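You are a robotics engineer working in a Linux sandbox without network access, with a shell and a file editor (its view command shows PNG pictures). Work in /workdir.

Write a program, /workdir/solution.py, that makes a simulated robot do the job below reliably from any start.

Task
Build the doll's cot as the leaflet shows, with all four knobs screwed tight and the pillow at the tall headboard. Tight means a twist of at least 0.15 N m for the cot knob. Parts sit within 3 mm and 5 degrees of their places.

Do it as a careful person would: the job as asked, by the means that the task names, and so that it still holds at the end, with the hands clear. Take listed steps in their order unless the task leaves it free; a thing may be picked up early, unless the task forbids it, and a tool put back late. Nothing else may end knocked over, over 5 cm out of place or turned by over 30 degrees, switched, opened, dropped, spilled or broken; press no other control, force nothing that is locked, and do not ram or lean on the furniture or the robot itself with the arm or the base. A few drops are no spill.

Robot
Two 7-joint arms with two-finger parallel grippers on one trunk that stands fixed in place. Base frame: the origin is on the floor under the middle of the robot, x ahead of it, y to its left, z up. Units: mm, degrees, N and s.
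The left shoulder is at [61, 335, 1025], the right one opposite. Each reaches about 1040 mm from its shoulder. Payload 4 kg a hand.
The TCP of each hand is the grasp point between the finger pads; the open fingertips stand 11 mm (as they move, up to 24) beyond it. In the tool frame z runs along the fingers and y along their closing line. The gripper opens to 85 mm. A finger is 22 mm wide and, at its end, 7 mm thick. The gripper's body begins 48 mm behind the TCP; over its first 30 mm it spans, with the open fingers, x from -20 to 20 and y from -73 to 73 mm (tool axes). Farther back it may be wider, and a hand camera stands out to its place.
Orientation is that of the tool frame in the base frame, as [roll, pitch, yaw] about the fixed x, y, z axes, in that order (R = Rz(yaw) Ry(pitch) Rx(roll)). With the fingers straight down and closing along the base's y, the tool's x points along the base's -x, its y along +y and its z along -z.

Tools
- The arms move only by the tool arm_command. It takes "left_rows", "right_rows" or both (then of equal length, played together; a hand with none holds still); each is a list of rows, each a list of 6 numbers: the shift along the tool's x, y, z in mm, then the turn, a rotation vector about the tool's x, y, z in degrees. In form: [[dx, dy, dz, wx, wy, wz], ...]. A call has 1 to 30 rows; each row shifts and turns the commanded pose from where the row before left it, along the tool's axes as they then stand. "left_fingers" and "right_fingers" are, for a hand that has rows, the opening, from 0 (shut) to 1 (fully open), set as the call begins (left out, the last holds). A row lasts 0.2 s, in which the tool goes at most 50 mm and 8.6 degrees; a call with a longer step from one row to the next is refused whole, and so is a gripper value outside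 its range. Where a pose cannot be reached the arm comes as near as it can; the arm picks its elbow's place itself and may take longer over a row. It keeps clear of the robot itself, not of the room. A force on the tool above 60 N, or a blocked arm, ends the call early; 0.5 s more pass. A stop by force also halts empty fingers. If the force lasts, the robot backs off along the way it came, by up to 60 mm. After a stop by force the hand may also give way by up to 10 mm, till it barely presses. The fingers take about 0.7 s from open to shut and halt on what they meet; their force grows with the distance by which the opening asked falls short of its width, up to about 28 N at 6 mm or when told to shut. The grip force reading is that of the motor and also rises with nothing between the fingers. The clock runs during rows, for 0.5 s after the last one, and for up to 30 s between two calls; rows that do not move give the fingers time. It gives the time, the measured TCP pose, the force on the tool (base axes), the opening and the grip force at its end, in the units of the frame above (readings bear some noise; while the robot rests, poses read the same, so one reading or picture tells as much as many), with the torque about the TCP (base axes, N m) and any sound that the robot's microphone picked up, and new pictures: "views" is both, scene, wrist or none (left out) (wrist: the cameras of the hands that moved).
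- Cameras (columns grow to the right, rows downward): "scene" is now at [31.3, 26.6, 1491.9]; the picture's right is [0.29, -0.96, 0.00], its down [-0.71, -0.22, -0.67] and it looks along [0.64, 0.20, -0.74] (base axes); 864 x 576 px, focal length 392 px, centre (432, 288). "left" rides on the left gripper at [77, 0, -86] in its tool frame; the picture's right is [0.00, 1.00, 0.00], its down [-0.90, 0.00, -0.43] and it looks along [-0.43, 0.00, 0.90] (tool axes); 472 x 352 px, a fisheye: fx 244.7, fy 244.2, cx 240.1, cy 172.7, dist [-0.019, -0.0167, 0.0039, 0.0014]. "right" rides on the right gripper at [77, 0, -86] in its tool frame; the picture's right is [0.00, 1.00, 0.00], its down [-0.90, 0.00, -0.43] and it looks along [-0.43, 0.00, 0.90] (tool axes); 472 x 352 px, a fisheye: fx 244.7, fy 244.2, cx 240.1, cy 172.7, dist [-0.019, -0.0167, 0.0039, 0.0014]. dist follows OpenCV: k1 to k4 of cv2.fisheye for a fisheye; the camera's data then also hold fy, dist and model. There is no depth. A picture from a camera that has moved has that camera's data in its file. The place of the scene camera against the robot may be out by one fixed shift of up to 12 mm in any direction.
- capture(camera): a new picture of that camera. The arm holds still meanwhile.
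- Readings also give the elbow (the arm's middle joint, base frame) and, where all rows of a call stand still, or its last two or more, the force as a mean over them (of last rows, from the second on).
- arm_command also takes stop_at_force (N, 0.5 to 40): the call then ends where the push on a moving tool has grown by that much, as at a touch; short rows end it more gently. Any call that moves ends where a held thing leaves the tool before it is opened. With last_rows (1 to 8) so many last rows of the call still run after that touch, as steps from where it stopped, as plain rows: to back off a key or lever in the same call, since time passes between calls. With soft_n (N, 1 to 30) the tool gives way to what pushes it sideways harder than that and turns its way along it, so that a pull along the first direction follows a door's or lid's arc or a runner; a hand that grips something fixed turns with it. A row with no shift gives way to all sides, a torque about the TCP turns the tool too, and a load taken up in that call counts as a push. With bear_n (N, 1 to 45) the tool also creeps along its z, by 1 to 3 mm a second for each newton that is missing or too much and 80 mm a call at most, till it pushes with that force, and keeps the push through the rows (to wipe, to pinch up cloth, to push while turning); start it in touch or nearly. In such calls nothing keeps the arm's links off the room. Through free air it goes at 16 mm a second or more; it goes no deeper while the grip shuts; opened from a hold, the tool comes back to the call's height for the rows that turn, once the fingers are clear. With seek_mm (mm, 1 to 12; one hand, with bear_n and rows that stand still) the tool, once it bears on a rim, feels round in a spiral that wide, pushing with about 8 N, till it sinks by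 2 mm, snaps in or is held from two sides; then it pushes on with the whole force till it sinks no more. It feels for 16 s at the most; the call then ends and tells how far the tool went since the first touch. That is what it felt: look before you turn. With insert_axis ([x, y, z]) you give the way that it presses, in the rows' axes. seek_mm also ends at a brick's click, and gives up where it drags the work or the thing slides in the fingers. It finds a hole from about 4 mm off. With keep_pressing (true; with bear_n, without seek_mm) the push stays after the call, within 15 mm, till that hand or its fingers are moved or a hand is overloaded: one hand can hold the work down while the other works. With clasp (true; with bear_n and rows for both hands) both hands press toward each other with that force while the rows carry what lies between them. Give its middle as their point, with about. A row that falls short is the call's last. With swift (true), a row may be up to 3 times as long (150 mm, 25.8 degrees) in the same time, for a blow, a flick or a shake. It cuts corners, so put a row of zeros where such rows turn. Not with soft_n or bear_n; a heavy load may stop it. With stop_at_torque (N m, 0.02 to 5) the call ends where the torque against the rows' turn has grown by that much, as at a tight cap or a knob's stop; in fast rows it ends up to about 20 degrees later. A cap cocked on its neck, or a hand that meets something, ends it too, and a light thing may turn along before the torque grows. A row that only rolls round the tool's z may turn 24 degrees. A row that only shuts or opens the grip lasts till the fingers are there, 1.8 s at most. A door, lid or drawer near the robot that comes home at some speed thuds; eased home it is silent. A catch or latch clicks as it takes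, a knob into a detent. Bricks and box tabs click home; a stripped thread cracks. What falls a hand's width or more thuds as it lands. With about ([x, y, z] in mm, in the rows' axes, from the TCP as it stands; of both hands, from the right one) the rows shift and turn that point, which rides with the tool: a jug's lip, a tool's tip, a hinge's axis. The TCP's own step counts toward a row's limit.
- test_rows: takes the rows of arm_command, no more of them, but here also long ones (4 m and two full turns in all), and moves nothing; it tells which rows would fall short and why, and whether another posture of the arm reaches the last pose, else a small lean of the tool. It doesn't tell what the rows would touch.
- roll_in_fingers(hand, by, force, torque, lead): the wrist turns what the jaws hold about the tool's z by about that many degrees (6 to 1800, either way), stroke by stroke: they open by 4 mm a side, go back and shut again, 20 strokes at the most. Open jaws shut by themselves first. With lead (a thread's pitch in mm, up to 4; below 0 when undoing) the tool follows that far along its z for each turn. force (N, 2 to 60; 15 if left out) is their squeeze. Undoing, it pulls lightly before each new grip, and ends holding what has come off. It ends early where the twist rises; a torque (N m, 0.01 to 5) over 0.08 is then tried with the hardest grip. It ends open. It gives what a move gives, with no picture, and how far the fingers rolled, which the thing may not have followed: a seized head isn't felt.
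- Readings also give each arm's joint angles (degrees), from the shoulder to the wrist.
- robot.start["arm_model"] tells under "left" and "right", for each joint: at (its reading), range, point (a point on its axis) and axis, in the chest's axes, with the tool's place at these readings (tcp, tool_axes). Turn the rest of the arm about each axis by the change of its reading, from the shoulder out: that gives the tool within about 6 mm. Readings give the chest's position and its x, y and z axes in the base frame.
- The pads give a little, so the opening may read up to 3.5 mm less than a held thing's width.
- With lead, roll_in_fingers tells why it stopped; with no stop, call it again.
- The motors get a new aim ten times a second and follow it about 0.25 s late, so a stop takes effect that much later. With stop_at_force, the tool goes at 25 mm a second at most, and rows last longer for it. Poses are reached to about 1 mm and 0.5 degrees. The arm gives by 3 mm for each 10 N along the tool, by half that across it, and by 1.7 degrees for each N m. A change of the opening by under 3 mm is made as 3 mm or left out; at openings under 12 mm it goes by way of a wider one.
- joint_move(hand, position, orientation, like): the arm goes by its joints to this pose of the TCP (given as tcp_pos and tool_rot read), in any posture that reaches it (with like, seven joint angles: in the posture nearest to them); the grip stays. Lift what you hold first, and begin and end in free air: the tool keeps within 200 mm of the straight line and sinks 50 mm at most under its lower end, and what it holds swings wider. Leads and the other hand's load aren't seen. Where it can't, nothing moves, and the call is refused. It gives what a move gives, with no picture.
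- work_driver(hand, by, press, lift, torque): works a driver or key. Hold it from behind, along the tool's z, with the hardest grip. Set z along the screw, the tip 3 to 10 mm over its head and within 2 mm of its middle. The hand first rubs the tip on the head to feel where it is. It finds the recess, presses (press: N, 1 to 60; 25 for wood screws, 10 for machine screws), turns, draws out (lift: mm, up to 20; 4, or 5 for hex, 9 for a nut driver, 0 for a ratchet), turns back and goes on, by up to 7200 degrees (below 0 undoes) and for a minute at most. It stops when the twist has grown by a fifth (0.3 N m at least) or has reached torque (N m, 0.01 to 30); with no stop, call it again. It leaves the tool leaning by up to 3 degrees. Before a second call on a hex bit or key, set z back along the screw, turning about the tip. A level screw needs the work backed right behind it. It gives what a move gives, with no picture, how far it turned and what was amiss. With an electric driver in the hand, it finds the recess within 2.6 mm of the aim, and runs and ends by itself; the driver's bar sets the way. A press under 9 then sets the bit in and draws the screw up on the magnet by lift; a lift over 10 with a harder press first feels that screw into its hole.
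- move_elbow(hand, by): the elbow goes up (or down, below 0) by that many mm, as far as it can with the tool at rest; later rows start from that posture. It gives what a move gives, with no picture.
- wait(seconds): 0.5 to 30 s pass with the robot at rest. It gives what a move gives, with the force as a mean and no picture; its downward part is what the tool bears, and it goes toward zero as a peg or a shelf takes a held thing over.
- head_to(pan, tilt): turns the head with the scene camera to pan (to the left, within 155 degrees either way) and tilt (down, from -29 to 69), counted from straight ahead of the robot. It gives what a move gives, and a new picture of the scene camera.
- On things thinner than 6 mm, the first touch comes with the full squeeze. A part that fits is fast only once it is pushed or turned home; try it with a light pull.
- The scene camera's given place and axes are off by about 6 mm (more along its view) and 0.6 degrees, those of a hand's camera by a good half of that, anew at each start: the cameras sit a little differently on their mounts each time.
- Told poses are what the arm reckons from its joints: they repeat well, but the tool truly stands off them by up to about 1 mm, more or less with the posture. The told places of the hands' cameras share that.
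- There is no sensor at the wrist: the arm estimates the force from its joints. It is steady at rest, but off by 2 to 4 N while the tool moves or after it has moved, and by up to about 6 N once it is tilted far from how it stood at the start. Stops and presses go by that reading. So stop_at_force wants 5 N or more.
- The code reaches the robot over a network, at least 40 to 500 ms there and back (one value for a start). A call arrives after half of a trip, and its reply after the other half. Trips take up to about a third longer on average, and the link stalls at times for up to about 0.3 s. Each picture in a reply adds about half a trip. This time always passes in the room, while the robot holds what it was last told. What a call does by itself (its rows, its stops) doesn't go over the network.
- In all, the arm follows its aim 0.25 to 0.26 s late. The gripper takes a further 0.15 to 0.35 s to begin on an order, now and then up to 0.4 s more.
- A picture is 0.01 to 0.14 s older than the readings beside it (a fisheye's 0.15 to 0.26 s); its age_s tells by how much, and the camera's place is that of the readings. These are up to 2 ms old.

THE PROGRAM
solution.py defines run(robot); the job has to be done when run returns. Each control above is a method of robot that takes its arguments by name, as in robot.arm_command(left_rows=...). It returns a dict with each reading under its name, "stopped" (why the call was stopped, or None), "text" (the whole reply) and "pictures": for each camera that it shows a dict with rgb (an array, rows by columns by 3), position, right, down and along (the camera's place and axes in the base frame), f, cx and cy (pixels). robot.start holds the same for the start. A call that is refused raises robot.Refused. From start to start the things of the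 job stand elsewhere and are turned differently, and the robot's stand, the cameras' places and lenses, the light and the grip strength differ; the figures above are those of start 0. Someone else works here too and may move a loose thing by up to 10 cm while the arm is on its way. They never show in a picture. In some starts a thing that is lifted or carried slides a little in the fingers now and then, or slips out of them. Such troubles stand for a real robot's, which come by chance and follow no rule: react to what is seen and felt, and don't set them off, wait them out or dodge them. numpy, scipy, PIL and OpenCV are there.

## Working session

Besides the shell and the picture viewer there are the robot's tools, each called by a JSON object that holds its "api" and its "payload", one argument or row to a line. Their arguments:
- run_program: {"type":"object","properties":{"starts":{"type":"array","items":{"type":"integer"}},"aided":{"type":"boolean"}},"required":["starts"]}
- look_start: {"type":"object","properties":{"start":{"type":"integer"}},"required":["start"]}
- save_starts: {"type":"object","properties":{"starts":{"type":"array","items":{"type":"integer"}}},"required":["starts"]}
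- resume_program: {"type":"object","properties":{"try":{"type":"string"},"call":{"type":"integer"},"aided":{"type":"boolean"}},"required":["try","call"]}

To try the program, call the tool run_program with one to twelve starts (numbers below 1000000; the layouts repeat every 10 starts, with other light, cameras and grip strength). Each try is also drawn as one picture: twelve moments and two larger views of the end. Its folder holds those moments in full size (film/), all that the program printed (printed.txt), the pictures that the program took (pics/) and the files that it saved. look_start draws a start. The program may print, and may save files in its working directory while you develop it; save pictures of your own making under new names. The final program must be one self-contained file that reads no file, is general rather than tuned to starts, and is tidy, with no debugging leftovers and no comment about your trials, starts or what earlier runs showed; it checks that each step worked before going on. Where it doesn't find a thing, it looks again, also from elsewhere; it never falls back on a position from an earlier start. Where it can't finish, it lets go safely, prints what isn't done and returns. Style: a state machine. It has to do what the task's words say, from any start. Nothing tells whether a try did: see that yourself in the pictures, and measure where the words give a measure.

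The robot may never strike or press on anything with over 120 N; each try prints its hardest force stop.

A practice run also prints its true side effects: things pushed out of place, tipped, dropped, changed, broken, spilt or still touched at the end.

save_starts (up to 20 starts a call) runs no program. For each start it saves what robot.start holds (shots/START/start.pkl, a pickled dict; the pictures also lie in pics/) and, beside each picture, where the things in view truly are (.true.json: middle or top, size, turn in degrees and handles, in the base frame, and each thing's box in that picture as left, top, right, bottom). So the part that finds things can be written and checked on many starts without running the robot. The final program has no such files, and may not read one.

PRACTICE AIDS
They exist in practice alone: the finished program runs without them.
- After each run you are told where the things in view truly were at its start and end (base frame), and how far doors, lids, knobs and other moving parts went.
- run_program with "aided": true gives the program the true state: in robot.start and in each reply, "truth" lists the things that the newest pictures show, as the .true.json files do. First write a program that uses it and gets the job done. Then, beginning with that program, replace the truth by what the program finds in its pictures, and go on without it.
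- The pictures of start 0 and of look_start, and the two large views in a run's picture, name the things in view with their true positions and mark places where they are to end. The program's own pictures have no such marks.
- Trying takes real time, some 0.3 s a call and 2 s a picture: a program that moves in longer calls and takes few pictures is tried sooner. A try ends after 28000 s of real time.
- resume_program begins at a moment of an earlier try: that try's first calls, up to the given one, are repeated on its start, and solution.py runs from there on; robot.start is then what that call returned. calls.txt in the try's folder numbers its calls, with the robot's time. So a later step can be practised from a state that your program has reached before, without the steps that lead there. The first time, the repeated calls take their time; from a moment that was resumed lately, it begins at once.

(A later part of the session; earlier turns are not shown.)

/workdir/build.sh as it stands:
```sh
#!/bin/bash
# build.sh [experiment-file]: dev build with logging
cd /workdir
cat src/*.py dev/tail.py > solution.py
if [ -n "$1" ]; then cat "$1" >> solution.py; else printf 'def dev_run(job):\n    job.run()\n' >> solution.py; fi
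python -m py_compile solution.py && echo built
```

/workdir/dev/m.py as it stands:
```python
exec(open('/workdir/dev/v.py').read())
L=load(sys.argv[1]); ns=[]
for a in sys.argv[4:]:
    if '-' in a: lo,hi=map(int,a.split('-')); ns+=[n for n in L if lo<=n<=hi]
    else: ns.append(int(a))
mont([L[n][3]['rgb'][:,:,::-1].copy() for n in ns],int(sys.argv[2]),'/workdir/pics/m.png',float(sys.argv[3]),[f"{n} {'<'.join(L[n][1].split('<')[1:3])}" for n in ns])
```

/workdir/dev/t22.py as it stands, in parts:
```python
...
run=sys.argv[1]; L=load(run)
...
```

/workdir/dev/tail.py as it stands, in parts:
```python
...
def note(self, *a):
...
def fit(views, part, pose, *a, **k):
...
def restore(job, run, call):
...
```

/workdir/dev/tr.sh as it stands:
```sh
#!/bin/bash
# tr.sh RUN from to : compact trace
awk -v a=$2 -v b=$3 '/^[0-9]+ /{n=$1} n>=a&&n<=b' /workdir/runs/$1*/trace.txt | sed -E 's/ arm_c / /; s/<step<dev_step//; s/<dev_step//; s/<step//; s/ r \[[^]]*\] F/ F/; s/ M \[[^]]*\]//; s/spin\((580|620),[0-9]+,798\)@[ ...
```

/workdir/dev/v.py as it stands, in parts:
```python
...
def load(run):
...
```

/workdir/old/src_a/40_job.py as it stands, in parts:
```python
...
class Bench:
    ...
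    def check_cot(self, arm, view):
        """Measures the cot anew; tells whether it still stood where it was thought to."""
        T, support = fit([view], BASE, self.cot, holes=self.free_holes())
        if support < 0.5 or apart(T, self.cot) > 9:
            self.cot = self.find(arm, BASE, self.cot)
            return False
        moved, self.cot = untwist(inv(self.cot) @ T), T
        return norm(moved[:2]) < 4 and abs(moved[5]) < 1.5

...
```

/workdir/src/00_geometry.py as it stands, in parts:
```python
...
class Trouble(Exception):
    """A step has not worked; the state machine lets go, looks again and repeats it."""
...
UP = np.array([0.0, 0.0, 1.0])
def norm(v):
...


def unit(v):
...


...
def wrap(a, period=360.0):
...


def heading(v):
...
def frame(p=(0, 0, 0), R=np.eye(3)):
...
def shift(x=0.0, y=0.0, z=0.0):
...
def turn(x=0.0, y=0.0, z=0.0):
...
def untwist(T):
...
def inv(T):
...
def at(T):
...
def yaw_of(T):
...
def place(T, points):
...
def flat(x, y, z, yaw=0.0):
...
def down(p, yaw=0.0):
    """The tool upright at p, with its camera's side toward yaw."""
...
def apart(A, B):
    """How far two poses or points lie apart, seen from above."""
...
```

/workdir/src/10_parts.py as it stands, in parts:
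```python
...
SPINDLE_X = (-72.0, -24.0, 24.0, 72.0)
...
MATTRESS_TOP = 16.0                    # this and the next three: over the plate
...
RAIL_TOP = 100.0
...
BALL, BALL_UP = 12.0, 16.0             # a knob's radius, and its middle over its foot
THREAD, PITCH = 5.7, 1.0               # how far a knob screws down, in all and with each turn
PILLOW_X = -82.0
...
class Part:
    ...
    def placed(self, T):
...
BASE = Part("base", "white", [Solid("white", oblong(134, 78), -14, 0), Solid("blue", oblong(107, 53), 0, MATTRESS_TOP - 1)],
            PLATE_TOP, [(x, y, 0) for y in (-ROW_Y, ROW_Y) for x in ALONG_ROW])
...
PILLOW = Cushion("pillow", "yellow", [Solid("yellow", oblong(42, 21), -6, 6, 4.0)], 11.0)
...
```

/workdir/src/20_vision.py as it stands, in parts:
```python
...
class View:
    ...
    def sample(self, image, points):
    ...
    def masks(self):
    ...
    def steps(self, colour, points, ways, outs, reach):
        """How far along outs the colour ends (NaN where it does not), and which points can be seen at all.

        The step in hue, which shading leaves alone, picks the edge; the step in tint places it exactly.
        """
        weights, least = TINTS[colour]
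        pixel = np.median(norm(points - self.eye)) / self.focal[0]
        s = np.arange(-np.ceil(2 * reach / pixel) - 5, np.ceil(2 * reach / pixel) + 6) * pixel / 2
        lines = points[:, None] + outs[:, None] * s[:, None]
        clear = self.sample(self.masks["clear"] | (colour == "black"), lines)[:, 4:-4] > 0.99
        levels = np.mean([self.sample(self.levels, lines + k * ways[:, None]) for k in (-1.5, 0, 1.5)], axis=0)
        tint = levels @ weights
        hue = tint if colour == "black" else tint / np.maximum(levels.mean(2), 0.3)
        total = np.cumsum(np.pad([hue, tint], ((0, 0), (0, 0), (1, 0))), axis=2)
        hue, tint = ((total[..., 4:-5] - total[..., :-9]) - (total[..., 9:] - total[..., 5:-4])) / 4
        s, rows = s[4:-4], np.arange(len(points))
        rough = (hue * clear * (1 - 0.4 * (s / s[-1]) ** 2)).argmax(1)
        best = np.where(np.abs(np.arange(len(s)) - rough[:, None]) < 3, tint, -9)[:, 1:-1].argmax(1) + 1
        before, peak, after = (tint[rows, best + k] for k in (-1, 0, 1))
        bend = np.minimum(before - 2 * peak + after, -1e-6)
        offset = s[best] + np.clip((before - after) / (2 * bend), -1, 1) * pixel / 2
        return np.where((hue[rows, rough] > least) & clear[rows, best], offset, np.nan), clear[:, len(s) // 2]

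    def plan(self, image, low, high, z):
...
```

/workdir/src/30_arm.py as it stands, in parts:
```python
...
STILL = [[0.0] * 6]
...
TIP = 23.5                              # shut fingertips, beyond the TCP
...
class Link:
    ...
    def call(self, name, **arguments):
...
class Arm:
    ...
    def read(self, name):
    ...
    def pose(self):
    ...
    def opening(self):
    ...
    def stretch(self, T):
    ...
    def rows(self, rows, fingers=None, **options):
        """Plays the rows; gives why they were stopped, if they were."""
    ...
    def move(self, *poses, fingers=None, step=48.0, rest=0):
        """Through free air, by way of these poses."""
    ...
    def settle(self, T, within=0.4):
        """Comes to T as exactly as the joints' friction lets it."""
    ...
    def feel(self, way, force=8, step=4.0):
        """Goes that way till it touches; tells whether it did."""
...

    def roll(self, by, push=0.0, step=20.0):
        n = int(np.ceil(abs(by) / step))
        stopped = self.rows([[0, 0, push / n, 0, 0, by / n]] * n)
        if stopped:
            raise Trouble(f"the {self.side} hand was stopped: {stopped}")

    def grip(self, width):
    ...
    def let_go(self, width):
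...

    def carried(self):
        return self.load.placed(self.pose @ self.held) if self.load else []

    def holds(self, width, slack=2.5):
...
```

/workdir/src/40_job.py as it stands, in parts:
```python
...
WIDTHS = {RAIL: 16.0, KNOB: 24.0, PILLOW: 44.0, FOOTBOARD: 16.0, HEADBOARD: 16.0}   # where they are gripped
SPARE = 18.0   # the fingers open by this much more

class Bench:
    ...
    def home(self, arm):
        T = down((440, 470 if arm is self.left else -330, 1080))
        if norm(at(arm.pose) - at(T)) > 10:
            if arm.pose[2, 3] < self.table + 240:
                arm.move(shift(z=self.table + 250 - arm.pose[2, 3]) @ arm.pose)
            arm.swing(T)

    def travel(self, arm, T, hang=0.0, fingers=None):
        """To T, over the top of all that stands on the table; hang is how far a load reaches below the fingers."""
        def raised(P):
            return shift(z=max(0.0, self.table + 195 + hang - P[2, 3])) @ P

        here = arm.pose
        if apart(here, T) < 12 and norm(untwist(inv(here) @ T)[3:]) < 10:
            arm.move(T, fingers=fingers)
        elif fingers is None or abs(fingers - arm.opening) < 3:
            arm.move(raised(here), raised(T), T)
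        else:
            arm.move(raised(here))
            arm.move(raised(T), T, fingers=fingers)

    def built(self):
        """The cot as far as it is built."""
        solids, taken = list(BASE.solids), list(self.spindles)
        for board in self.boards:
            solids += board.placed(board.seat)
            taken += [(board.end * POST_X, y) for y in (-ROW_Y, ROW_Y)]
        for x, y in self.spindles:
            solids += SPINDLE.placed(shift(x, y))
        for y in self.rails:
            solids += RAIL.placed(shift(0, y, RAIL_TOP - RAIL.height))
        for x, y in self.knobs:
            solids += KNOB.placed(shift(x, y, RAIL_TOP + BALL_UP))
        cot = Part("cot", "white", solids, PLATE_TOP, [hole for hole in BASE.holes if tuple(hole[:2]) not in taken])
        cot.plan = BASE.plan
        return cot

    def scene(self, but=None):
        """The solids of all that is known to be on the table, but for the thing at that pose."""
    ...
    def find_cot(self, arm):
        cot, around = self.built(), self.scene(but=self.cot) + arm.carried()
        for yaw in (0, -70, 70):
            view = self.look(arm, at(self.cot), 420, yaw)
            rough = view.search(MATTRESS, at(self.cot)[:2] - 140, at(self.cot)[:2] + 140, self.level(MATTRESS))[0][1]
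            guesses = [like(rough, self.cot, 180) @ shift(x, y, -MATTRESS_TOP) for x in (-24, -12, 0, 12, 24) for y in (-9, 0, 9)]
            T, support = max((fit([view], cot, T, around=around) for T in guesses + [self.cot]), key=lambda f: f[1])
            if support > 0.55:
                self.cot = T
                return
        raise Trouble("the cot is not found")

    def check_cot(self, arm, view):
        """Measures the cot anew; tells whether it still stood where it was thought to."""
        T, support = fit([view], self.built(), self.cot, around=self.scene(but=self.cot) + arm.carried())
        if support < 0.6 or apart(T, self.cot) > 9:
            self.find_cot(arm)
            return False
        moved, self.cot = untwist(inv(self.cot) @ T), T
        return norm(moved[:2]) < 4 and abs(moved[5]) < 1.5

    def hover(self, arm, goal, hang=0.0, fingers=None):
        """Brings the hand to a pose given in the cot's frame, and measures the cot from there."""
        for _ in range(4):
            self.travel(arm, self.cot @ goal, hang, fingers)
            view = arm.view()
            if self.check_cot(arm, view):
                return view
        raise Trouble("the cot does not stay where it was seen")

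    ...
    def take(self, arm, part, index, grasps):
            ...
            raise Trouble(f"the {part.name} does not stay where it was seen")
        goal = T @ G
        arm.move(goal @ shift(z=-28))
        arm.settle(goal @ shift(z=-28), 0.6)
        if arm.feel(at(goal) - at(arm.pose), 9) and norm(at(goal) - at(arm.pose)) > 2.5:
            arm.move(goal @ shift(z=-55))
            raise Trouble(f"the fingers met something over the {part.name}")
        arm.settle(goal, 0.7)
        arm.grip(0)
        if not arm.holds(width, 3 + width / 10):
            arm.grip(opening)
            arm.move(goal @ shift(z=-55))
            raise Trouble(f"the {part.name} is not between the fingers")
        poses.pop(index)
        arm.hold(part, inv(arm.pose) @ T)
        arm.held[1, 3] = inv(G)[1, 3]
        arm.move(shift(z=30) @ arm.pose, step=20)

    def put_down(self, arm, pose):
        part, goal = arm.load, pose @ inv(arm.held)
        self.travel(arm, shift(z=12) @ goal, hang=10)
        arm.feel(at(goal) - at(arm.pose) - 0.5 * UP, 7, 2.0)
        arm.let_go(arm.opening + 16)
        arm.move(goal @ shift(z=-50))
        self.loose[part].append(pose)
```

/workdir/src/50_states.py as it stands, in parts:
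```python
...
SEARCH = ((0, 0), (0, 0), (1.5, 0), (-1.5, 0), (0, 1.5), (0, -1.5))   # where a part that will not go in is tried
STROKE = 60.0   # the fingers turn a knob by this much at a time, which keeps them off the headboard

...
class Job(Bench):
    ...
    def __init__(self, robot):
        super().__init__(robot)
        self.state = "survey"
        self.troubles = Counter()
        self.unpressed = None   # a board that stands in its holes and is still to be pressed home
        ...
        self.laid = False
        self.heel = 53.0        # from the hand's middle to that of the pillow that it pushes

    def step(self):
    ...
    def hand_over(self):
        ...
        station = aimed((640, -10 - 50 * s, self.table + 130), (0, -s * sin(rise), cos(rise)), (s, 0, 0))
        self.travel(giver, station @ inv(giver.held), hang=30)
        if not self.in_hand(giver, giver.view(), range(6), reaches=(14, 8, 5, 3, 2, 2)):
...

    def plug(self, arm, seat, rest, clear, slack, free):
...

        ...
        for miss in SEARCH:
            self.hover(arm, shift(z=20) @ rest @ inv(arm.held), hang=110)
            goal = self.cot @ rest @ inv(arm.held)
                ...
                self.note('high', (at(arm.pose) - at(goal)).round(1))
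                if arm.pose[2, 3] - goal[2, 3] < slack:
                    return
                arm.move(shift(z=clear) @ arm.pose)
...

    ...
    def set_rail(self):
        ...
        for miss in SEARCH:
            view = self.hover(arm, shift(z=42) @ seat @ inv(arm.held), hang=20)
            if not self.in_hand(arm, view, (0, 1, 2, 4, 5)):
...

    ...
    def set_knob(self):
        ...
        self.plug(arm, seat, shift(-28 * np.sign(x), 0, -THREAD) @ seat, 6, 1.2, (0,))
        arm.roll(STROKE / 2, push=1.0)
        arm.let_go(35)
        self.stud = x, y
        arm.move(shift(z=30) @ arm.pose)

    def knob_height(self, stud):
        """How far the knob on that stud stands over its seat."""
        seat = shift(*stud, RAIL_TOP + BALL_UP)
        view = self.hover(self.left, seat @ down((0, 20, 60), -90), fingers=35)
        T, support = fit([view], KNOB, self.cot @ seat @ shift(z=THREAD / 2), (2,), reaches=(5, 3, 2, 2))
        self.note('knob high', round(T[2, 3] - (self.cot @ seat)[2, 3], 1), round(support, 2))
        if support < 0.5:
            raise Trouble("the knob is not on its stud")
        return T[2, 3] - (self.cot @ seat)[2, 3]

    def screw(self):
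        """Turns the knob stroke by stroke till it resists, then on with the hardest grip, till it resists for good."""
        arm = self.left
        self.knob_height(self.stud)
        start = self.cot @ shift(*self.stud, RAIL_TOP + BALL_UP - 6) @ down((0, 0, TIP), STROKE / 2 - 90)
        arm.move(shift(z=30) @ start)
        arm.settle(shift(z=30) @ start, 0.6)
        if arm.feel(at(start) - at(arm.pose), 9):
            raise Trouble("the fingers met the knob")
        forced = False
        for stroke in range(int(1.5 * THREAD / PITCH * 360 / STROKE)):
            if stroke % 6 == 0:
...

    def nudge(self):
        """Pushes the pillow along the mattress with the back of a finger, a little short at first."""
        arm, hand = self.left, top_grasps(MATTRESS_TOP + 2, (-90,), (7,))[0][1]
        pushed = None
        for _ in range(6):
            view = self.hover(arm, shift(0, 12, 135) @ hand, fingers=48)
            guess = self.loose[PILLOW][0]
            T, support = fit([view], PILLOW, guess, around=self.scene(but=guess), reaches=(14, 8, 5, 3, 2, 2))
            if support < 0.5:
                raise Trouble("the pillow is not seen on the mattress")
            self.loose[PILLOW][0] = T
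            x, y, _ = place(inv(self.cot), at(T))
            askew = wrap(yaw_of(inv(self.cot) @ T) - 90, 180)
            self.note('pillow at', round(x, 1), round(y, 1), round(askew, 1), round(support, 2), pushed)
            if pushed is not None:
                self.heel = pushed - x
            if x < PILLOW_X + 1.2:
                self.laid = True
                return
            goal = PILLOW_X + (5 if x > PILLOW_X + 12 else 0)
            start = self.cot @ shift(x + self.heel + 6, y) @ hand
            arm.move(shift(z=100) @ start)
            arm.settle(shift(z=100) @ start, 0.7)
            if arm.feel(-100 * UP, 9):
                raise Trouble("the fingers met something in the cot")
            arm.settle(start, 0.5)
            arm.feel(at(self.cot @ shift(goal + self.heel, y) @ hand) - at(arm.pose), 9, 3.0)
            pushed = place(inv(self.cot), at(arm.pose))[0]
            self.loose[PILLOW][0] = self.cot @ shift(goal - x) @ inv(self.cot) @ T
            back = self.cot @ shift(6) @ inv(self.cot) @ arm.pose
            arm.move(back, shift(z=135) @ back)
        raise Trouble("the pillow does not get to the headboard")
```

View /workdir/pics/m.png

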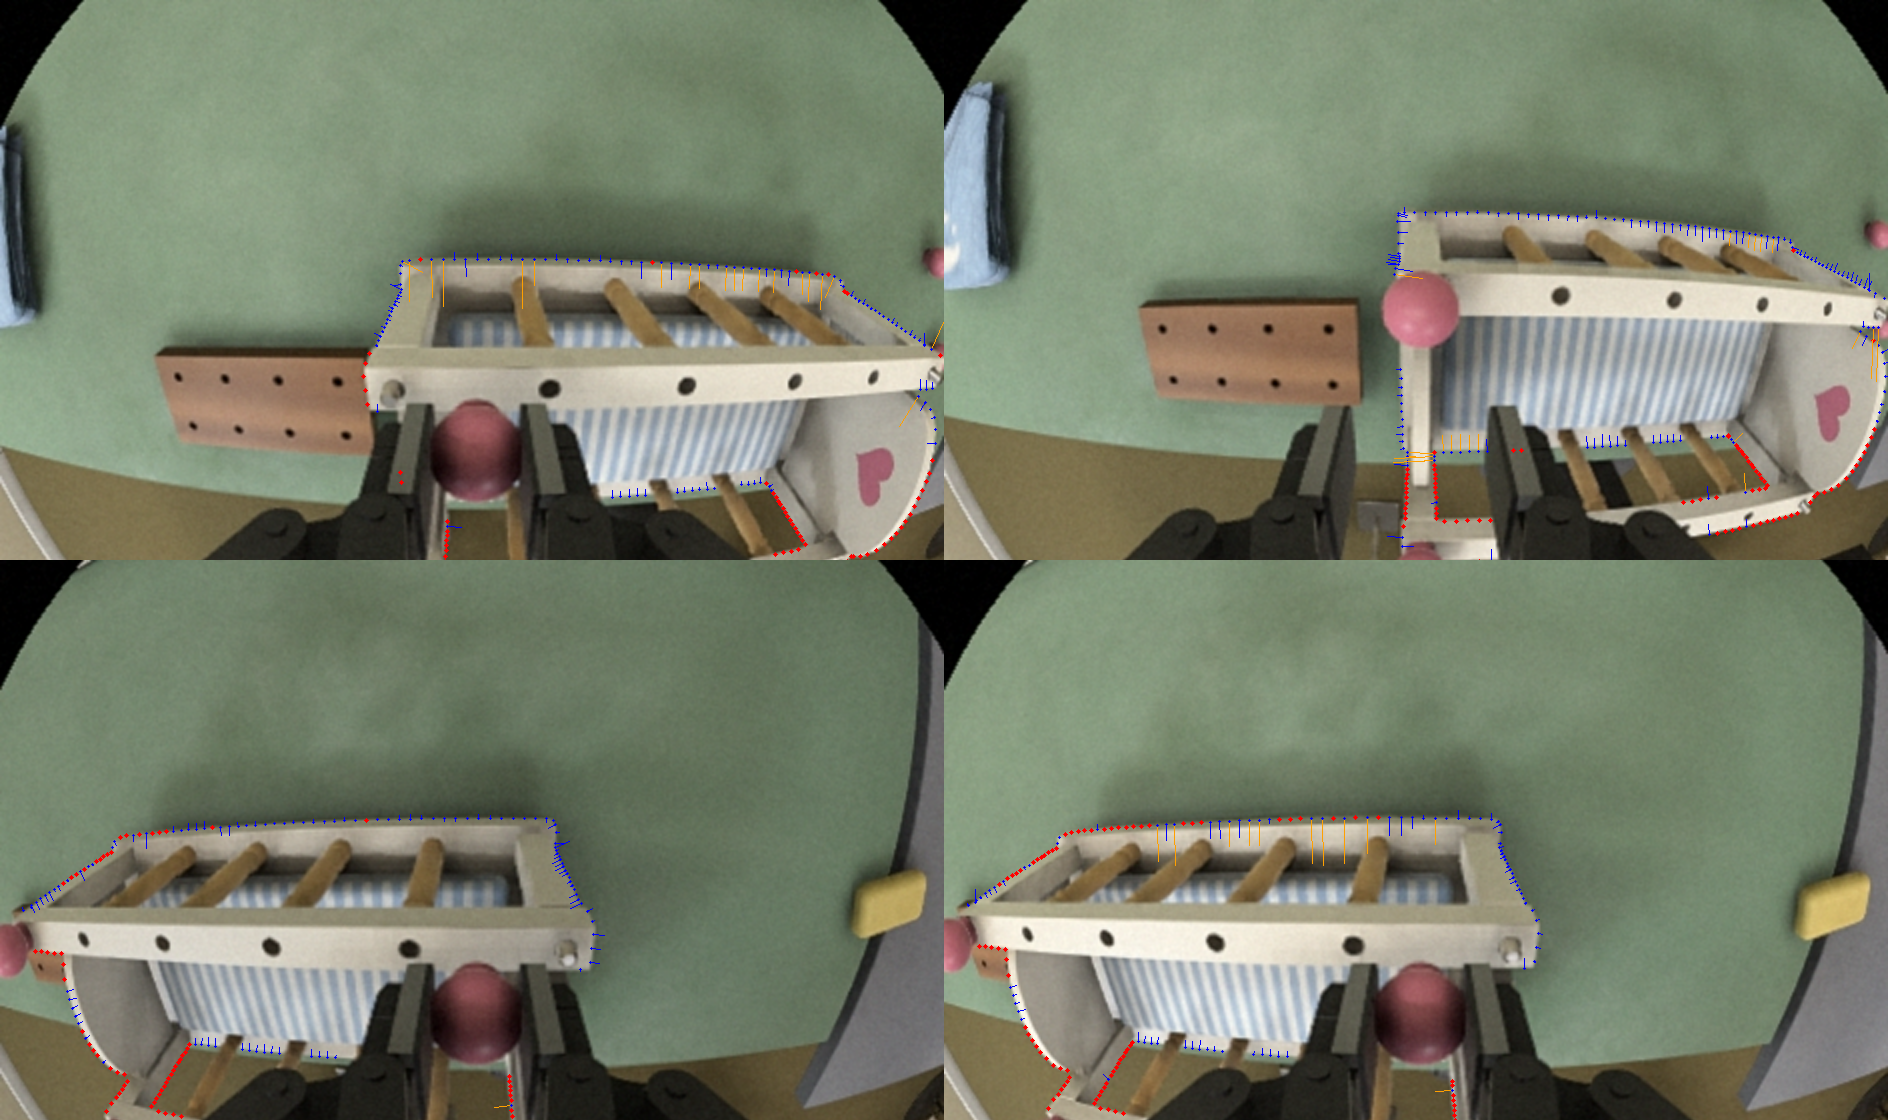

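```bash
cd /workdir && python - <<'E'
p='src/20_vision.py'; s=open(p).read()
s=s.replace('''        return np.where((hue[rows, rough] > least) & clear[rows, best], offset, np.nan), clear[:, len(s) // 2]
''','''        found = (hue[rows, rough] > least) & clear[rows, best]
        before_floor = self.sample(self.masks["brown"], points + 4 * pixel * outs) > 0.5
        return np.where(found, offset, np.nan), clear[:, len(s) // 2] & (found | ~before_floor | (colour != "white"))
''')
open(p,'w').write(s)

p='src/40_job.py'; s=open(p).read()
i=s.index('    def travel('); j=s.index('    def built(')
s=s[:i]+'''    def raised(self, arm, T):
        """T lifted till the fingers and their load are over all that stands on the table, and drawn into reach."""
        low = min([T[2, 3] - TIP] + [solid.edges[:, 0, 2].min() for solid in arm.carried(T)])
        T = shift(z=max(0.0, self.table + CLEAR - low)) @ T
        while arm.stretch(T) > 715:
            T = shift(*3 * unit((arm.shoulder - at(T)) * [1, 1, 0])) @ T
        return T

    def travel(self, arm, T, fingers=None):
        """To T, over the top of all that stands on the table."""
        here = arm.pose
        if apart(here, T) < 12 and norm(untwist(inv(here) @ T)[3:]) < 10:
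            arm.move(T, fingers=fingers)
        elif fingers is None or abs(fingers - arm.opening) < 3:
            arm.move(self.raised(arm, here), self.raised(arm, T), T)
        else:
            arm.move(self.raised(arm, here))
            arm.move(self.raised(arm, T), T, fingers=fingers)

'''+s[j:]
s=s.replace('''        solids, taken = list(BASE.solids), list(self.spindles)
''','''        solids, taken = list(BASE.solids), list(self.spindles)
        holes = [(x, y, RAIL_TOP) for y in self.rails for x in SPINDLE_X]
''')
s=s.replace('''PLATE_TOP, [hole for hole in BASE.holes if''','''PLATE_TOP, holes + [hole for hole in BASE.holes if''')
s=s.replace('''def hover(self, arm, goal, hang=0.0, fingers=None):''','''def hover(self, arm, goal, fingers=None):''')
s=s.replace("self.travel(arm, self.cot @ goal, hang, fingers)","self.travel(arm, self.cot @ goal, fingers)")
s=s.replace(", hang=10)",")")
s=s.replace('''SPARE = 18.0''','''CLEAR = 172.0   # nothing of the kit stands higher than this over the table
SPARE = 18.0''')
s=s.replace('''            if arm.pose[2, 3] < self.table + 240:
                arm.move(shift(z=self.table + 250 - arm.pose[2, 3]) @ arm.pose)
''','''            if arm.pose[2, 3] < self.table + 240:
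                arm.move(self.raised(arm, shift(z=self.table + 250 - arm.pose[2, 3]) @ arm.pose))
''')
s=s.replace("arm.carried()","arm.carried(arm.pose)")
s=s.replace("if support < 0.6 or apart(T, self.cot) > 9:","if support < 0.5 or apart(T, self.cot) > 9:")
open(p,'w').write(s)

p='src/30_arm.py'; s=open(p).read()
s=s.replace('''    def carried(self):
        return self.load.placed(self.pose @ self.held) if self.load else []''','''    def carried(self, T):
        return self.load.placed(T @ self.held) if self.load else []''')
s=s.replace('''    def roll(self, by, push=0.0, step=20.0):
        n = int(np.ceil(abs(by) / step))
        stopped = self.rows([[0, 0, push / n, 0, 0, by / n]] * n)
''','''    def roll(self, by, fingers=None, push=0.0, step=20.0):
        """Rolls about the fingers' axis, once they have come to their opening."""
        n = int(np.ceil(abs(by) / step))
        stopped = self.rows(STILL * (0 if fingers is None else 4) + [[0, 0, push / n, 0, 0, by / n]] * n, fingers)
''')
open(p,'w').write(s)

p='src/50_states.py'; s=open(p).read()
s=s.replace(", hang=30)",")").replace(", hang=110)",")").replace(", hang=20)",")")
i=s.index('        arm.roll(STROKE / 2, push=1.0)'); j=s.index('        forced = False')
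s=s[:i]+'''        arm.roll(STROKE / 2, push=1.0)
        arm.let_go(35)
        self.stud = x, y
        for stroke in range(int((THREAD / PITCH - 1) * 360 / STROKE)):
            if stroke % 6 == 0:
                self.link.call("move_elbow", hand=arm.side, by=200)
                arm.move(self.cot @ self.astride(self.stud) @ turn(z=STROKE))
            arm.roll(-STROKE, fingers=35)
            arm.roll(STROKE, fingers=0)
            if not arm.holds(24):
                raise Trouble("the knob is not on its stud")
        arm.grip(35)

    def astride(self, stud):
        """The hand round the knob on that stud at the beginning of a stroke, in the cot's frame."""
        return shift(*stud, RAIL_TOP + BALL_UP - 6) @ down((0, 0, TIP), STROKE / 2 - 90)

    def screw(self):
        """Turns the knob stroke by stroke till it resists, then on with the hardest grip, till it resists for good."""
        arm = self.left
        self.hover(arm, shift(z=30) @ self.astride(self.stud), fingers=35)
        start = self.cot @ self.astride(self.stud)
        arm.settle(shift(z=30) @ start, 0.6)
        if arm.feel(at(start) - at(arm.pose), 9):
            raise Trouble("the fingers met the knob")
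'''+s[j:]
s=s.replace('''        arm.move(shift(z=30) @ arm.pose)
        if self.knob_height(self.stud) > 2.5:
            raise Trouble("the knob sticks before it is down")
''','''        top = shift(z=6 + BALL) @ start
        arm.move(shift(z=14) @ top)
        arm.grip(0)
        arm.feel(-22 * UP, 6, 2.0)
        high = arm.pose[2, 3] - top[2, 3]
        self.note('knob high', round(high, 1))
        arm.move(shift(z=25) @ top)
        if abs(high) > 2.5:
            raise Trouble("the knob is not down on the rail")
''')
s=s.replace('''                arm.grip(0)
                arm.roll(STROKE, step=5)
''','''                arm.grip(0)
                arm.roll(STROKE, step=5)
''')
open(p,'w').write(s)
E
grep -n "hang" src/*.py; cd dev && python t22.py 020 538 565 656 820 828 540; cat > e3.py <<'E'
def dev_run(job):
    restore(job,'020_start2',818); job.troubles.clear()
    job.state='choose'; job.run()
E
cd .. && ./build.sh dev/e3.py
```

```text
538 [618.3  264.43 771.97] 90.36 0.81 6dof [-0.07  0.25 -0.54  0.11 -0.07  0.02] 0.81
565 [617.87 264.6  771.97] 90.6 0.84 6dof [-0.07  0.35 -0.01  0.45 -0.49 -0.18] 0.86
656 [617.32 264.55 771.97] 90.71 0.84 6dof [-0.23  0.28 -0.51  0.24 -0.16 -0.13] 0.85
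820 [617.61 264.4  771.97] 90.79 0.82 6dof [ 0.31  0.18 -1.   -0.13 -0.22 -0.11] 0.83
828 [617.46 264.33 771.97] 90.58 0.66 6dof [ 0.2   0.35 -0.92  0.05 -0.15 -0.08] 0.69
540 [618.51 265.07 771.97] 90.32 0.9 6dof [ 0.03  0.01 -0.98 -0.12 -0.29  0.02] 0.89
built
```

{"api": "resume_program", "payload": {
  "try": "020_start2",
  "call": 410,
  "aided": true
}}

```text
start 2: the program ran to its end; ended at 921 s after 104 calls; force stops 0; side effects: none; picture: runs/021_start2/film.png
truly, at the start (base frame, mm): cot base middle [734.0, 256.0, 764.0], turned -94.0 degrees; cot headboard middle [771.0, 552.0, 748.0], turned -174.0 degrees; cot footboard middle [893.0, -17.0, 748.0], turned -147.0 degrees; cot spindle middle [580.0, 565.0, 798.0], turned -90.0 degrees; cot spindle middle [580.0, 525.0, 798.0], turned -90.0 degrees; cot spindle middle [580.0, 485.0, 798.0], turned -90.0 degrees; cot spindle middle [580.0, 445.0, 798.0], turned -90.0 degrees; cot spindle middle [620.0, 565.0, 798.0], turned -90.0 degrees; cot spindle middle [620.0, 525.0, 798.0], turned -90.0 degrees; cot spindle middle [620.0, 485.0, 798.0], turned -90.0 degrees; cot spindle middle [620.0, 445.0, 798.0], turned -90.0 degrees; cot rail middle [564.0, 210.0, 747.0], turned -98.0 degrees; cot rail middle [620.0, 250.0, 747.0], turned -90.0 degrees; cot pillow middle [650.0, -159.0, 751.0], turned 13.0 degrees; cot knob middle [635.0, -49.0, 754.0], turned -161.0 degrees; cot knob middle [580.0, 0.0, 754.0], turned -7.0 degrees
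truly, at the end (base frame, mm): cot base middle [620.0, 265.0, 764.0], turned -89.0 degrees; cot headboard middle [622.0, 143.0, 829.0], turned -89.0 degrees; cot footboard middle [618.0, 387.0, 820.0], turned 91.0 degrees; cot spindle middle [553.0, 335.0, 814.0], turned -89.0 degrees; cot spindle middle [554.0, 240.0, 814.0], turned -89.0 degrees; cot spindle middle [685.0, 338.0, 814.0], turned -89.0 degrees; cot spindle middle [687.0, 242.0, 814.0], turned -89.0 degrees; cot spindle middle [553.0, 288.0, 814.0], turned -89.0 degrees; cot spindle middle [555.0, 192.0, 814.0], turned -89.0 degrees; cot spindle middle [686.0, 290.0, 814.0], turned -89.0 degrees; cot spindle middle [687.0, 194.0, 814.0], turned -89.0 degrees; cot rail middle [554.0, 264.0, 865.0], turned -89.0 degrees; cot rail middle [685.0, 266.0, 865.0], turned 91.0 degrees; cot pillow middle [650.0, -159.0, 751.0], turned 13.0 degrees; cot knob middle [635.0, -49.0, 754.0], turned -161.0 degrees; cot knob middle [580.0, 0.0, 754.0], turned -7.0 degrees
restored state of call 818
[818 744.0] == choose
[818 744.0] == set_knob
[824 755.3] knob slid 0.3
[825 756.2] knob in hand [0. 0. 0. 0. 0. 0.] 0.0
[832 766.3] high [-0.2 -0.7 -7.4]
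set_knob: the knob is not on its stud
[838 776.6] TROUBLE the knob is not on its stud
[838 776.6] == recover
[847 791.4] == choose
[847 791.4] == screw
[855 805.2] roll 0 the jaws are shut, and hold nothing 0.0
[858 810.2] hard -0.07 31.6
[861 816.9] roll 1 the jaws are shut, and hold nothing 0.0
[864 821.9] knob high -8.0
screw: the knob is not down on the rail
[865 822.8] TROUBLE the knob is not down on the rail
[865 822.8] == recover
[873 837.8] == choose
[873 837.8] == screw
[882 852.5] roll 0 the jaws are shut, and hold nothing 0.0
[885 857.4] hard -0.15 31.6
[888 864.1] roll 1 the jaws are shut, and hold nothing 0.0
[891 869.1] knob high -7.3
screw: the knob is not down on the rail
[892 870.0] TROUBLE the knob is not down on the rail
[892 870.0] == recover
[900 884.8] == choose
[900 884.8] == screw
[912 903.0] roll 0 the jaws are shut, and hold nothing 0.0
[915 908.0] hard 0.06 31.3
[918 914.7] roll 1 the jaws are shut, and hold nothing 0.0
[921 919.8] knob high -7.8
screw: the knob is not down on the rail
[922 920.7] TROUBLE the knob is not down on the rail
```

```bash
cd /workdir; head -3 runs/020_start2/calls.txt | cut -c1-200; tail -2 runs/020_start2/calls.txt | cut -c1-200
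```

```text
1 8.1 s joint_move
2 17.0 s joint_move
3 19.9 s arm_command
896 2237.2 s arm_command
897 2238.2 s arm_command
```

```bash
cd /workdir && python - <<'E'
p='src/50_states.py'; s=open(p).read()
s=s.replace('''                if arm.pose[2, 3] - goal[2, 3] < slack:
''','''                if arm.pose[2, 3] - goal[2, 3] < -3:
                    raise Trouble(f"the {name} has met nothing")
                if arm.pose[2, 3] - goal[2, 3] < slack:
''')
open(p,'w').write(s)
E
./build.sh dev/e3.py
```

```text
built
```

{"api": "resume_program", "payload": {
  "try": "020_start2",
  "call": 818,
  "aided": true
}}

```text
start 2: the program ran to its end; ended at 2496 s after 169 calls; force stops 0; side effects: none; picture: runs/022_start2/film.png
truly, at the start (base frame, mm): cot base middle [734.0, 256.0, 764.0], turned -94.0 degrees; cot headboard middle [771.0, 552.0, 748.0], turned -174.0 degrees; cot footboard middle [893.0, -17.0, 748.0], turned -147.0 degrees; cot spindle middle [580.0, 565.0, 798.0], turned -90.0 degrees; cot spindle middle [580.0, 525.0, 798.0], turned -90.0 degrees; cot spindle middle [580.0, 485.0, 798.0], turned -90.0 degrees; cot spindle middle [580.0, 445.0, 798.0], turned -90.0 degrees; cot spindle middle [620.0, 565.0, 798.0], turned -90.0 degrees; cot spindle middle [620.0, 525.0, 798.0], turned -90.0 degrees; cot spindle middle [620.0, 485.0, 798.0], turned -90.0 degrees; cot spindle middle [620.0, 445.0, 798.0], turned -90.0 degrees; cot rail middle [564.0, 210.0, 747.0], turned -98.0 degrees; cot rail middle [620.0, 250.0, 747.0], turned -90.0 degrees; cot pillow middle [650.0, -159.0, 751.0], turned 13.0 degrees; cot knob middle [635.0, -49.0, 754.0], turned -161.0 degrees; cot knob middle [580.0, 0.0, 754.0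], turned -7.0 degrees
truly, at the end (base frame, mm): cot base middle [618.0, 266.0, 764.0], turned -89.0 degrees; cot headboard middle [619.0, 144.0, 828.0], turned -90.0 degrees; cot footboard middle [617.0, 387.0, 820.0], turned 90.0 degrees; cot spindle middle [552.0, 337.0, 814.0], turned -90.0 degrees; cot spindle middle [552.0, 241.0, 814.0], turned -90.0 degrees; cot spindle middle [684.0, 338.0, 814.0], turned -90.0 degrees; cot spindle middle [684.0, 242.0, 814.0], turned -90.0 degrees; cot spindle middle [551.0, 289.0, 814.0], turned -90.0 degrees; cot spindle middle [553.0, 193.0, 814.0], turned -89.0 degrees; cot spindle middle [684.0, 290.0, 814.0], turned -89.0 degrees; cot spindle middle [684.0, 194.0, 814.0], turned -89.0 degrees; cot rail middle [552.0, 265.0, 864.0], turned -89.0 degrees; cot rail middle [683.0, 265.0, 864.0], turned 90.0 degrees; cot pillow middle [622.0, 183.0, 799.0], turned -86.0 degrees; cot knob middle [553.0, 143.0, 886.0], turned 158.0 degrees; cot knob middle [551.0, 387.0, 886.0], turned -43.0 degrees
restored state of call 818
[818 2080.4] == choose
[818 2080.4] == set_knob
[822 2088.9] knob slid -0.3
[823 2089.8] knob in hand [0.45 0.   0.   0.   0.   0.  ] 0.86
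[829 2098.7] high [ 0.3 -0.4  0.5]
[898 2273.4] == choose
[898 2273.4] == screw
[921 2362.6] roll 7 the twist at the wrist rose to the torque asked for 37.0
[924 2368.3] hard 0.45 39.1
[927 2383.5] roll 8 the twist at the wrist rose to the torque asked for 0.0
[930 2389.3] knob high -1.0
[931 2390.3] == choose
[931 2390.3] == fetch_pillow
[946 2416.6] == choose
[946 2416.6] == park
[950 2427.8] == choose
[950 2427.8] == fetch_pillow
[960 2446.6] == choose
[960 2446.6] == lay_pillow
[967 2460.9] pillow [-0.25 -0.34 -0.  ] 44.0 38.4
[969 2463.9] == choose
[969 2463.9] == nudge
[972 2467.1] pillow at -27.9 0.3 -0.2 1.0 None
[985 2492.7] pillow at -82.3 -4.1 3.3 1.0 -24.22248005264575
[985 2492.7] == choose
[985 2492.7] == finish
```

```bash
cd /workdir && dev/tr.sh 022 960 990 200 | grep -v truth; grep truth runs/022_start2/trace.txt | tail -2 | grep -o "base([^ ]*\|pill([^ ]*"; python dev/m.py 022 2 2 972 985
```

```text
960 2446.6 l move<take<fetch<fetch_pillow  p [566.3, 11.0, 797.8] F [-0.2, 0.9, -0.8] op 44.0 38.8 j [31, 50, -6, 79, 11, 47, -42]  
  ## == choose
  ## == lay_pillow
961 2449.5 l move<travel<hover<lay_pillow  p [615.1, 236.3, 943.0] F [0.8, -0.8, -0.9] op 44.0 39.0 j [5, 35, -8, 78, 8, 61, -16]  
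962 2450.4 l view<hover<lay_pillow {'views': 'wrist'} p [615.1, 236.4, 943.0] F [0.9, -0.8, -0.9] op 44.0 39.4 j [5, 35, -8, 78, 7, 61, -16]  
     fit cot s=0.83 at [616.62 265.1  771.97] yaw 90.46 d [ 0.3   0.57  0.    0.    0.   -0.22]
963 2451.6 l move<lay_pillow  p [613.7, 237.1, 917.1] F [0.8, -2.1, -0.3] op 44.0 38.8 j [5, 36, -9, 82, 7, 56, -16]  
964 2456.5 l slide<feel<lay_pillow {'stop_at_force': 9} p [613.1, 236.7, 835.9] F [-0.9, -0.5, 1.3] op 44.0 38.7 j [6, 42, -7, 87, 8, 45, -17]  
965 2457.6 l move<settle<lay_pillow  p [613.1, 236.5, 837.4] F [-0.8, 0.5, 1.7] op 44.0 38.8 j [6, 42, -7, 87, 8, 45, -17]  
966 2458.8 l move<settle<lay_pillow  p [614.1, 236.8, 837.0] F [-0.8, 0.3, 0.0] op 44.0 38.5 j [6, 42, -7, 87, 8, 45, -17]  
967 2460.9 l slide<feel<lay_pillow {'stop_at_force': 7} p [613.5, 236.8, 817.0] F [-0.7, -1.2, 3.9] op 44.0 38.4 j [6, 44, -7, 88, 9, 42, -17]  
  ## pillow [-0.25 -0.34 -0.  ] 44.0 38.4
968 2462.2 l grip<let_go<lay_pillow {'fingers': 0.6588235294117647} p [613.3, 237.0, 815.9] F [0.1, -0.4, 2.3] op 56.0 0.2 j [6, 44, -7, 88, 9, 42, -17]  
969 2463.9 l move<lay_pillow  p [613.0, 236.7, 941.8] F [-0.9, -0.2, -1.0] op 55.5 0.1 j [5, 34, -8, 79, 7, 60, -15]  
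  ## == choose
  ## == nudge
970 2464.8 l move<travel<hover<nudge  p [613.4, 237.0, 941.8] F [-1.0, -0.4, 0.2] op 56.0 0.1 j [5, 34, -8, 79, 7, 60, -15]  
971 2466.2 l move<travel<hover<nudge {'fingers': 0.5647058823529412} p [601.1, 264.2, 948.8] F [0.6, -1.5, -0.5] op 48.0 0.0 j [3, 32, -8, 82, 7, 59, -13]  
972 2467.1 l view<hover<nudge {'views': 'wrist'} p [601.1, 264.1, 948.9] F [0.6, -1.5, -0.5] op 48.0 0.1 j [3, 32, -8, 82, 7, 59, -13]  
     fit cot s=0.78 at [616.74 265.25 771.97] yaw 90.58 d [ 0.15 -0.12  0.    0.    0.    0.12]
     fit pillow s=1.00 at [616.7  237.36 798.97] yaw 0.42 d [-0.14  0.26  0.    0.    0.   -0.04]
  ## pillow at -27.9 0.3 -0.2 1.0 None
973 2468.4 l move<nudge  p [613.4, 296.5, 915.3] F [1.2, -0.9, 0.9] op 48.0 0.1 j [-1, 35, -8, 83, 6, 55, -8]  
974 2469.6 l move<settle<nudge  p [613.2, 296.9, 915.3] F [-0.5, -0.9, 0.8] op 48.0 0.0 j [-1, 35, -8, 83, 6, 55, -9]  
975 2470.7 l move<settle<nudge  p [613.5, 295.8, 914.1] F [-1.0, -0.8, 1.1] op 48.0 0.1 j [-1, 35, -8, 83, 6, 55, -9]  
976 2471.8 l move<settle<nudge  p [613.5, 295.8, 914.2] F [-1.0, -0.8, 1.1] op 48.0 0.0 j [-1, 35, -8, 83, 6, 55, -9]  
977 2472.9 l move<settle<nudge  p [613.4, 296.8, 915.2] F [-0.6, -1.0, 0.6] op 48.0 0.1 j [-1, 35, -8, 83, 6, 55, -9]  
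978 2474.0 l move<settle<nudge  p [613.3, 296.6, 914.0] F [0.4, -1.2, 1.6] op 48.0 0.1 j [-1, 35, -8, 83, 6, 55, -9]  
979 2480.0 l slide<feel<nudge {'stop_at_force': 9} p [612.8, 296.8, 814.4] F [-0.4, -0.4, 1.1] op 48.0 0.0 j [-1, 43, -7, 90, 9, 41, -12]  
980 2481.1 l move<settle<nudge  p [613.0, 296.7, 815.0] F [-0.9, -1.0, 0.7] op 48.0 0.0 j [-1, 43, -8, 90, 9, 41, -11]  
981 2482.2 l move<settle<nudge  p [613.0, 296.7, 814.8] F [-0.9, -1.0, 0.7] op 48.0 0.1 j [-1, 43, -8, 90, 9, 41, -11]  
982 2486.7 l slide<feel<nudge {'stop_at_force': 9} p [613.7, 241.0, 814.5] F [-0.9, -0.1, 0.6] op 47.5 0.1 j [6, 44, -7, 88, 9, 42, -17]  
983 2489.2 l move<nudge  p [614.0, 247.0, 948.7] F [0.1, -0.4, 0.0] op 47.5 0.1 j [4, 34, -8, 79, 7, 60, -15]  
984 2491.8 l move<travel<hover<nudge  p [601.2, 264.7, 950.5] F [0.6, -0.6, 0.0] op 48.0 0.0 j [2, 32, -8, 82, 6, 60, -12]  
985 2492.7 l view<hover<nudge {'views': 'wrist'} p [601.3, 264.7, 950.7] F [0.7, -0.6, 0.0] op 48.0 0.2 j [2, 32, -8, 82, 6, 60, -12]  
     fit cot s=0.83 at [616.99 265.08 771.97] yaw 90.52 d [-0.18 -0.25  0.    0.    0.   -0.06]
     fit pillow s=1.00 at [621.86 182.87 798.97] yaw 3.84 d [ 4.62 -5.42  0.    0.    0.    3.42]
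  ## pillow at -82.3 -4.1 3.3 1.0 -24.22248005264575
  ## == choose
  ## == finish
986 2493.8 l move<home<finish  p [601.3, 265.4, 989.9] F [0.6, -0.7, 0.0] op 47.5 0.0 j [2, 30, -8, 77, 6, 66, -12]  
987 2496.3 l joint swing<home<finish  p [439.4, 470.2, 1080.2] F [-0.5, -0.3, 0.3] op 48.0 0.2 j [-21, 13, -1, 86, 0, 82, 20]  
base(618,266,764)@-89.0/0
pill(617,237,799)@-90.0/0
base(618,266,764)@-89.0/0
pill(622,183,799)@-86.0/0
```

View /workdir/pics/m.png

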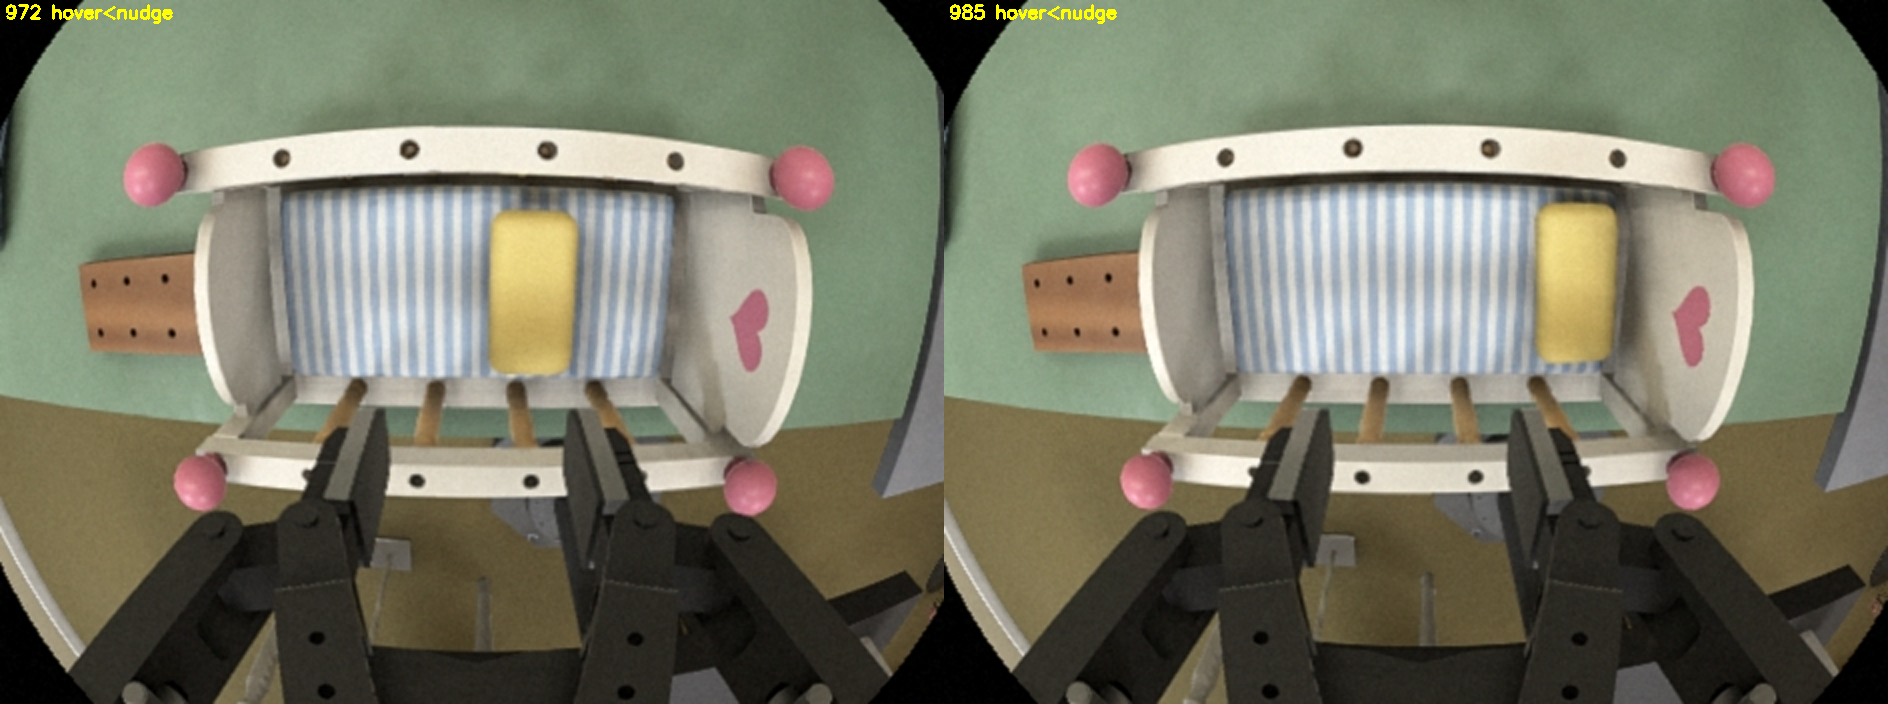

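```bash
cd /workdir && python - <<'E'
p='src/50_states.py'; s=open(p).read()
i=s.index('    def nudge(self):')
s=s[:i]+'''    def nudge(self):
        """Pushes the pillow along the mattress with the back of a finger, in stages, and steers it by that finger."""
        arm, hand = self.left, down((0, 0, MATTRESS_TOP + 2 + TIP), -90)
        heel, pushed = HEEL, None
        for _ in range(8):
            view = self.hover(arm, shift(0, 12, 135) @ hand, fingers=48)
            guess = self.loose[PILLOW][0]
            T, support = fit([view], PILLOW, guess, around=self.scene(but=guess), reaches=(14, 8, 5, 3, 2, 2))
            if support < 0.5:
                raise Trouble("the pillow is not seen on the mattress")
            self.loose[PILLOW][0] = T
            x, y, _ = place(inv(self.cot), at(T))
            askew = wrap(yaw_of(inv(self.cot) @ T) - 90, 180)
            self.note('pillow at', round(x, 1), round(y, 1), round(askew, 1), round(support, 2), pushed and round(pushed - x, 1))
            heel, left = heel if pushed is None else pushed - x, x - PILLOW_X
            if left < 1.2:
                self.laid = True
                return
            length = left if left < 10 else min(left - 6, 25)
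            line = self.cot @ flat(x, y, 0, 0 if left < 10 else np.clip(heading((left - 6, y)), -5, 5))
            start = line @ shift(heel + 5) @ hand
            arm.move(shift(z=100) @ start)
            if arm.feel(at(start) - at(arm.pose), 9):
                raise Trouble("the fingers met something in the cot")
            arm.settle(start, 0.6)
            arm.feel(at(line @ shift(heel - length) @ hand) - at(arm.pose), 9, 3.0)
            pushed = place(inv(self.cot), at(arm.pose))[0]
            self.loose[PILLOW][0] = line @ shift(-length) @ inv(line) @ T
            back = line @ shift(6) @ inv(line) @ arm.pose
            arm.move(back, shift(z=135) @ back)
        raise Trouble("the pillow does not get to the headboard")
'''
s=s.replace('''        self.heel = 53.0        # from the hand's middle to that of the pillow that it pushes
''','')
s=s.replace('''STROKE = 60.0''','''HEEL = 58.0   # from the hand's middle to that of the pillow that it pushes
STROKE = 60.0''')
open(p,'w').write(s)
E
cat > dev/e3.py <<'E'
def dev_run(job):
    restore(job,'022_start2',969); job.troubles.clear()
    job.state='choose'; job.run()
E
./build.sh dev/e3.py
```

```text
built
```

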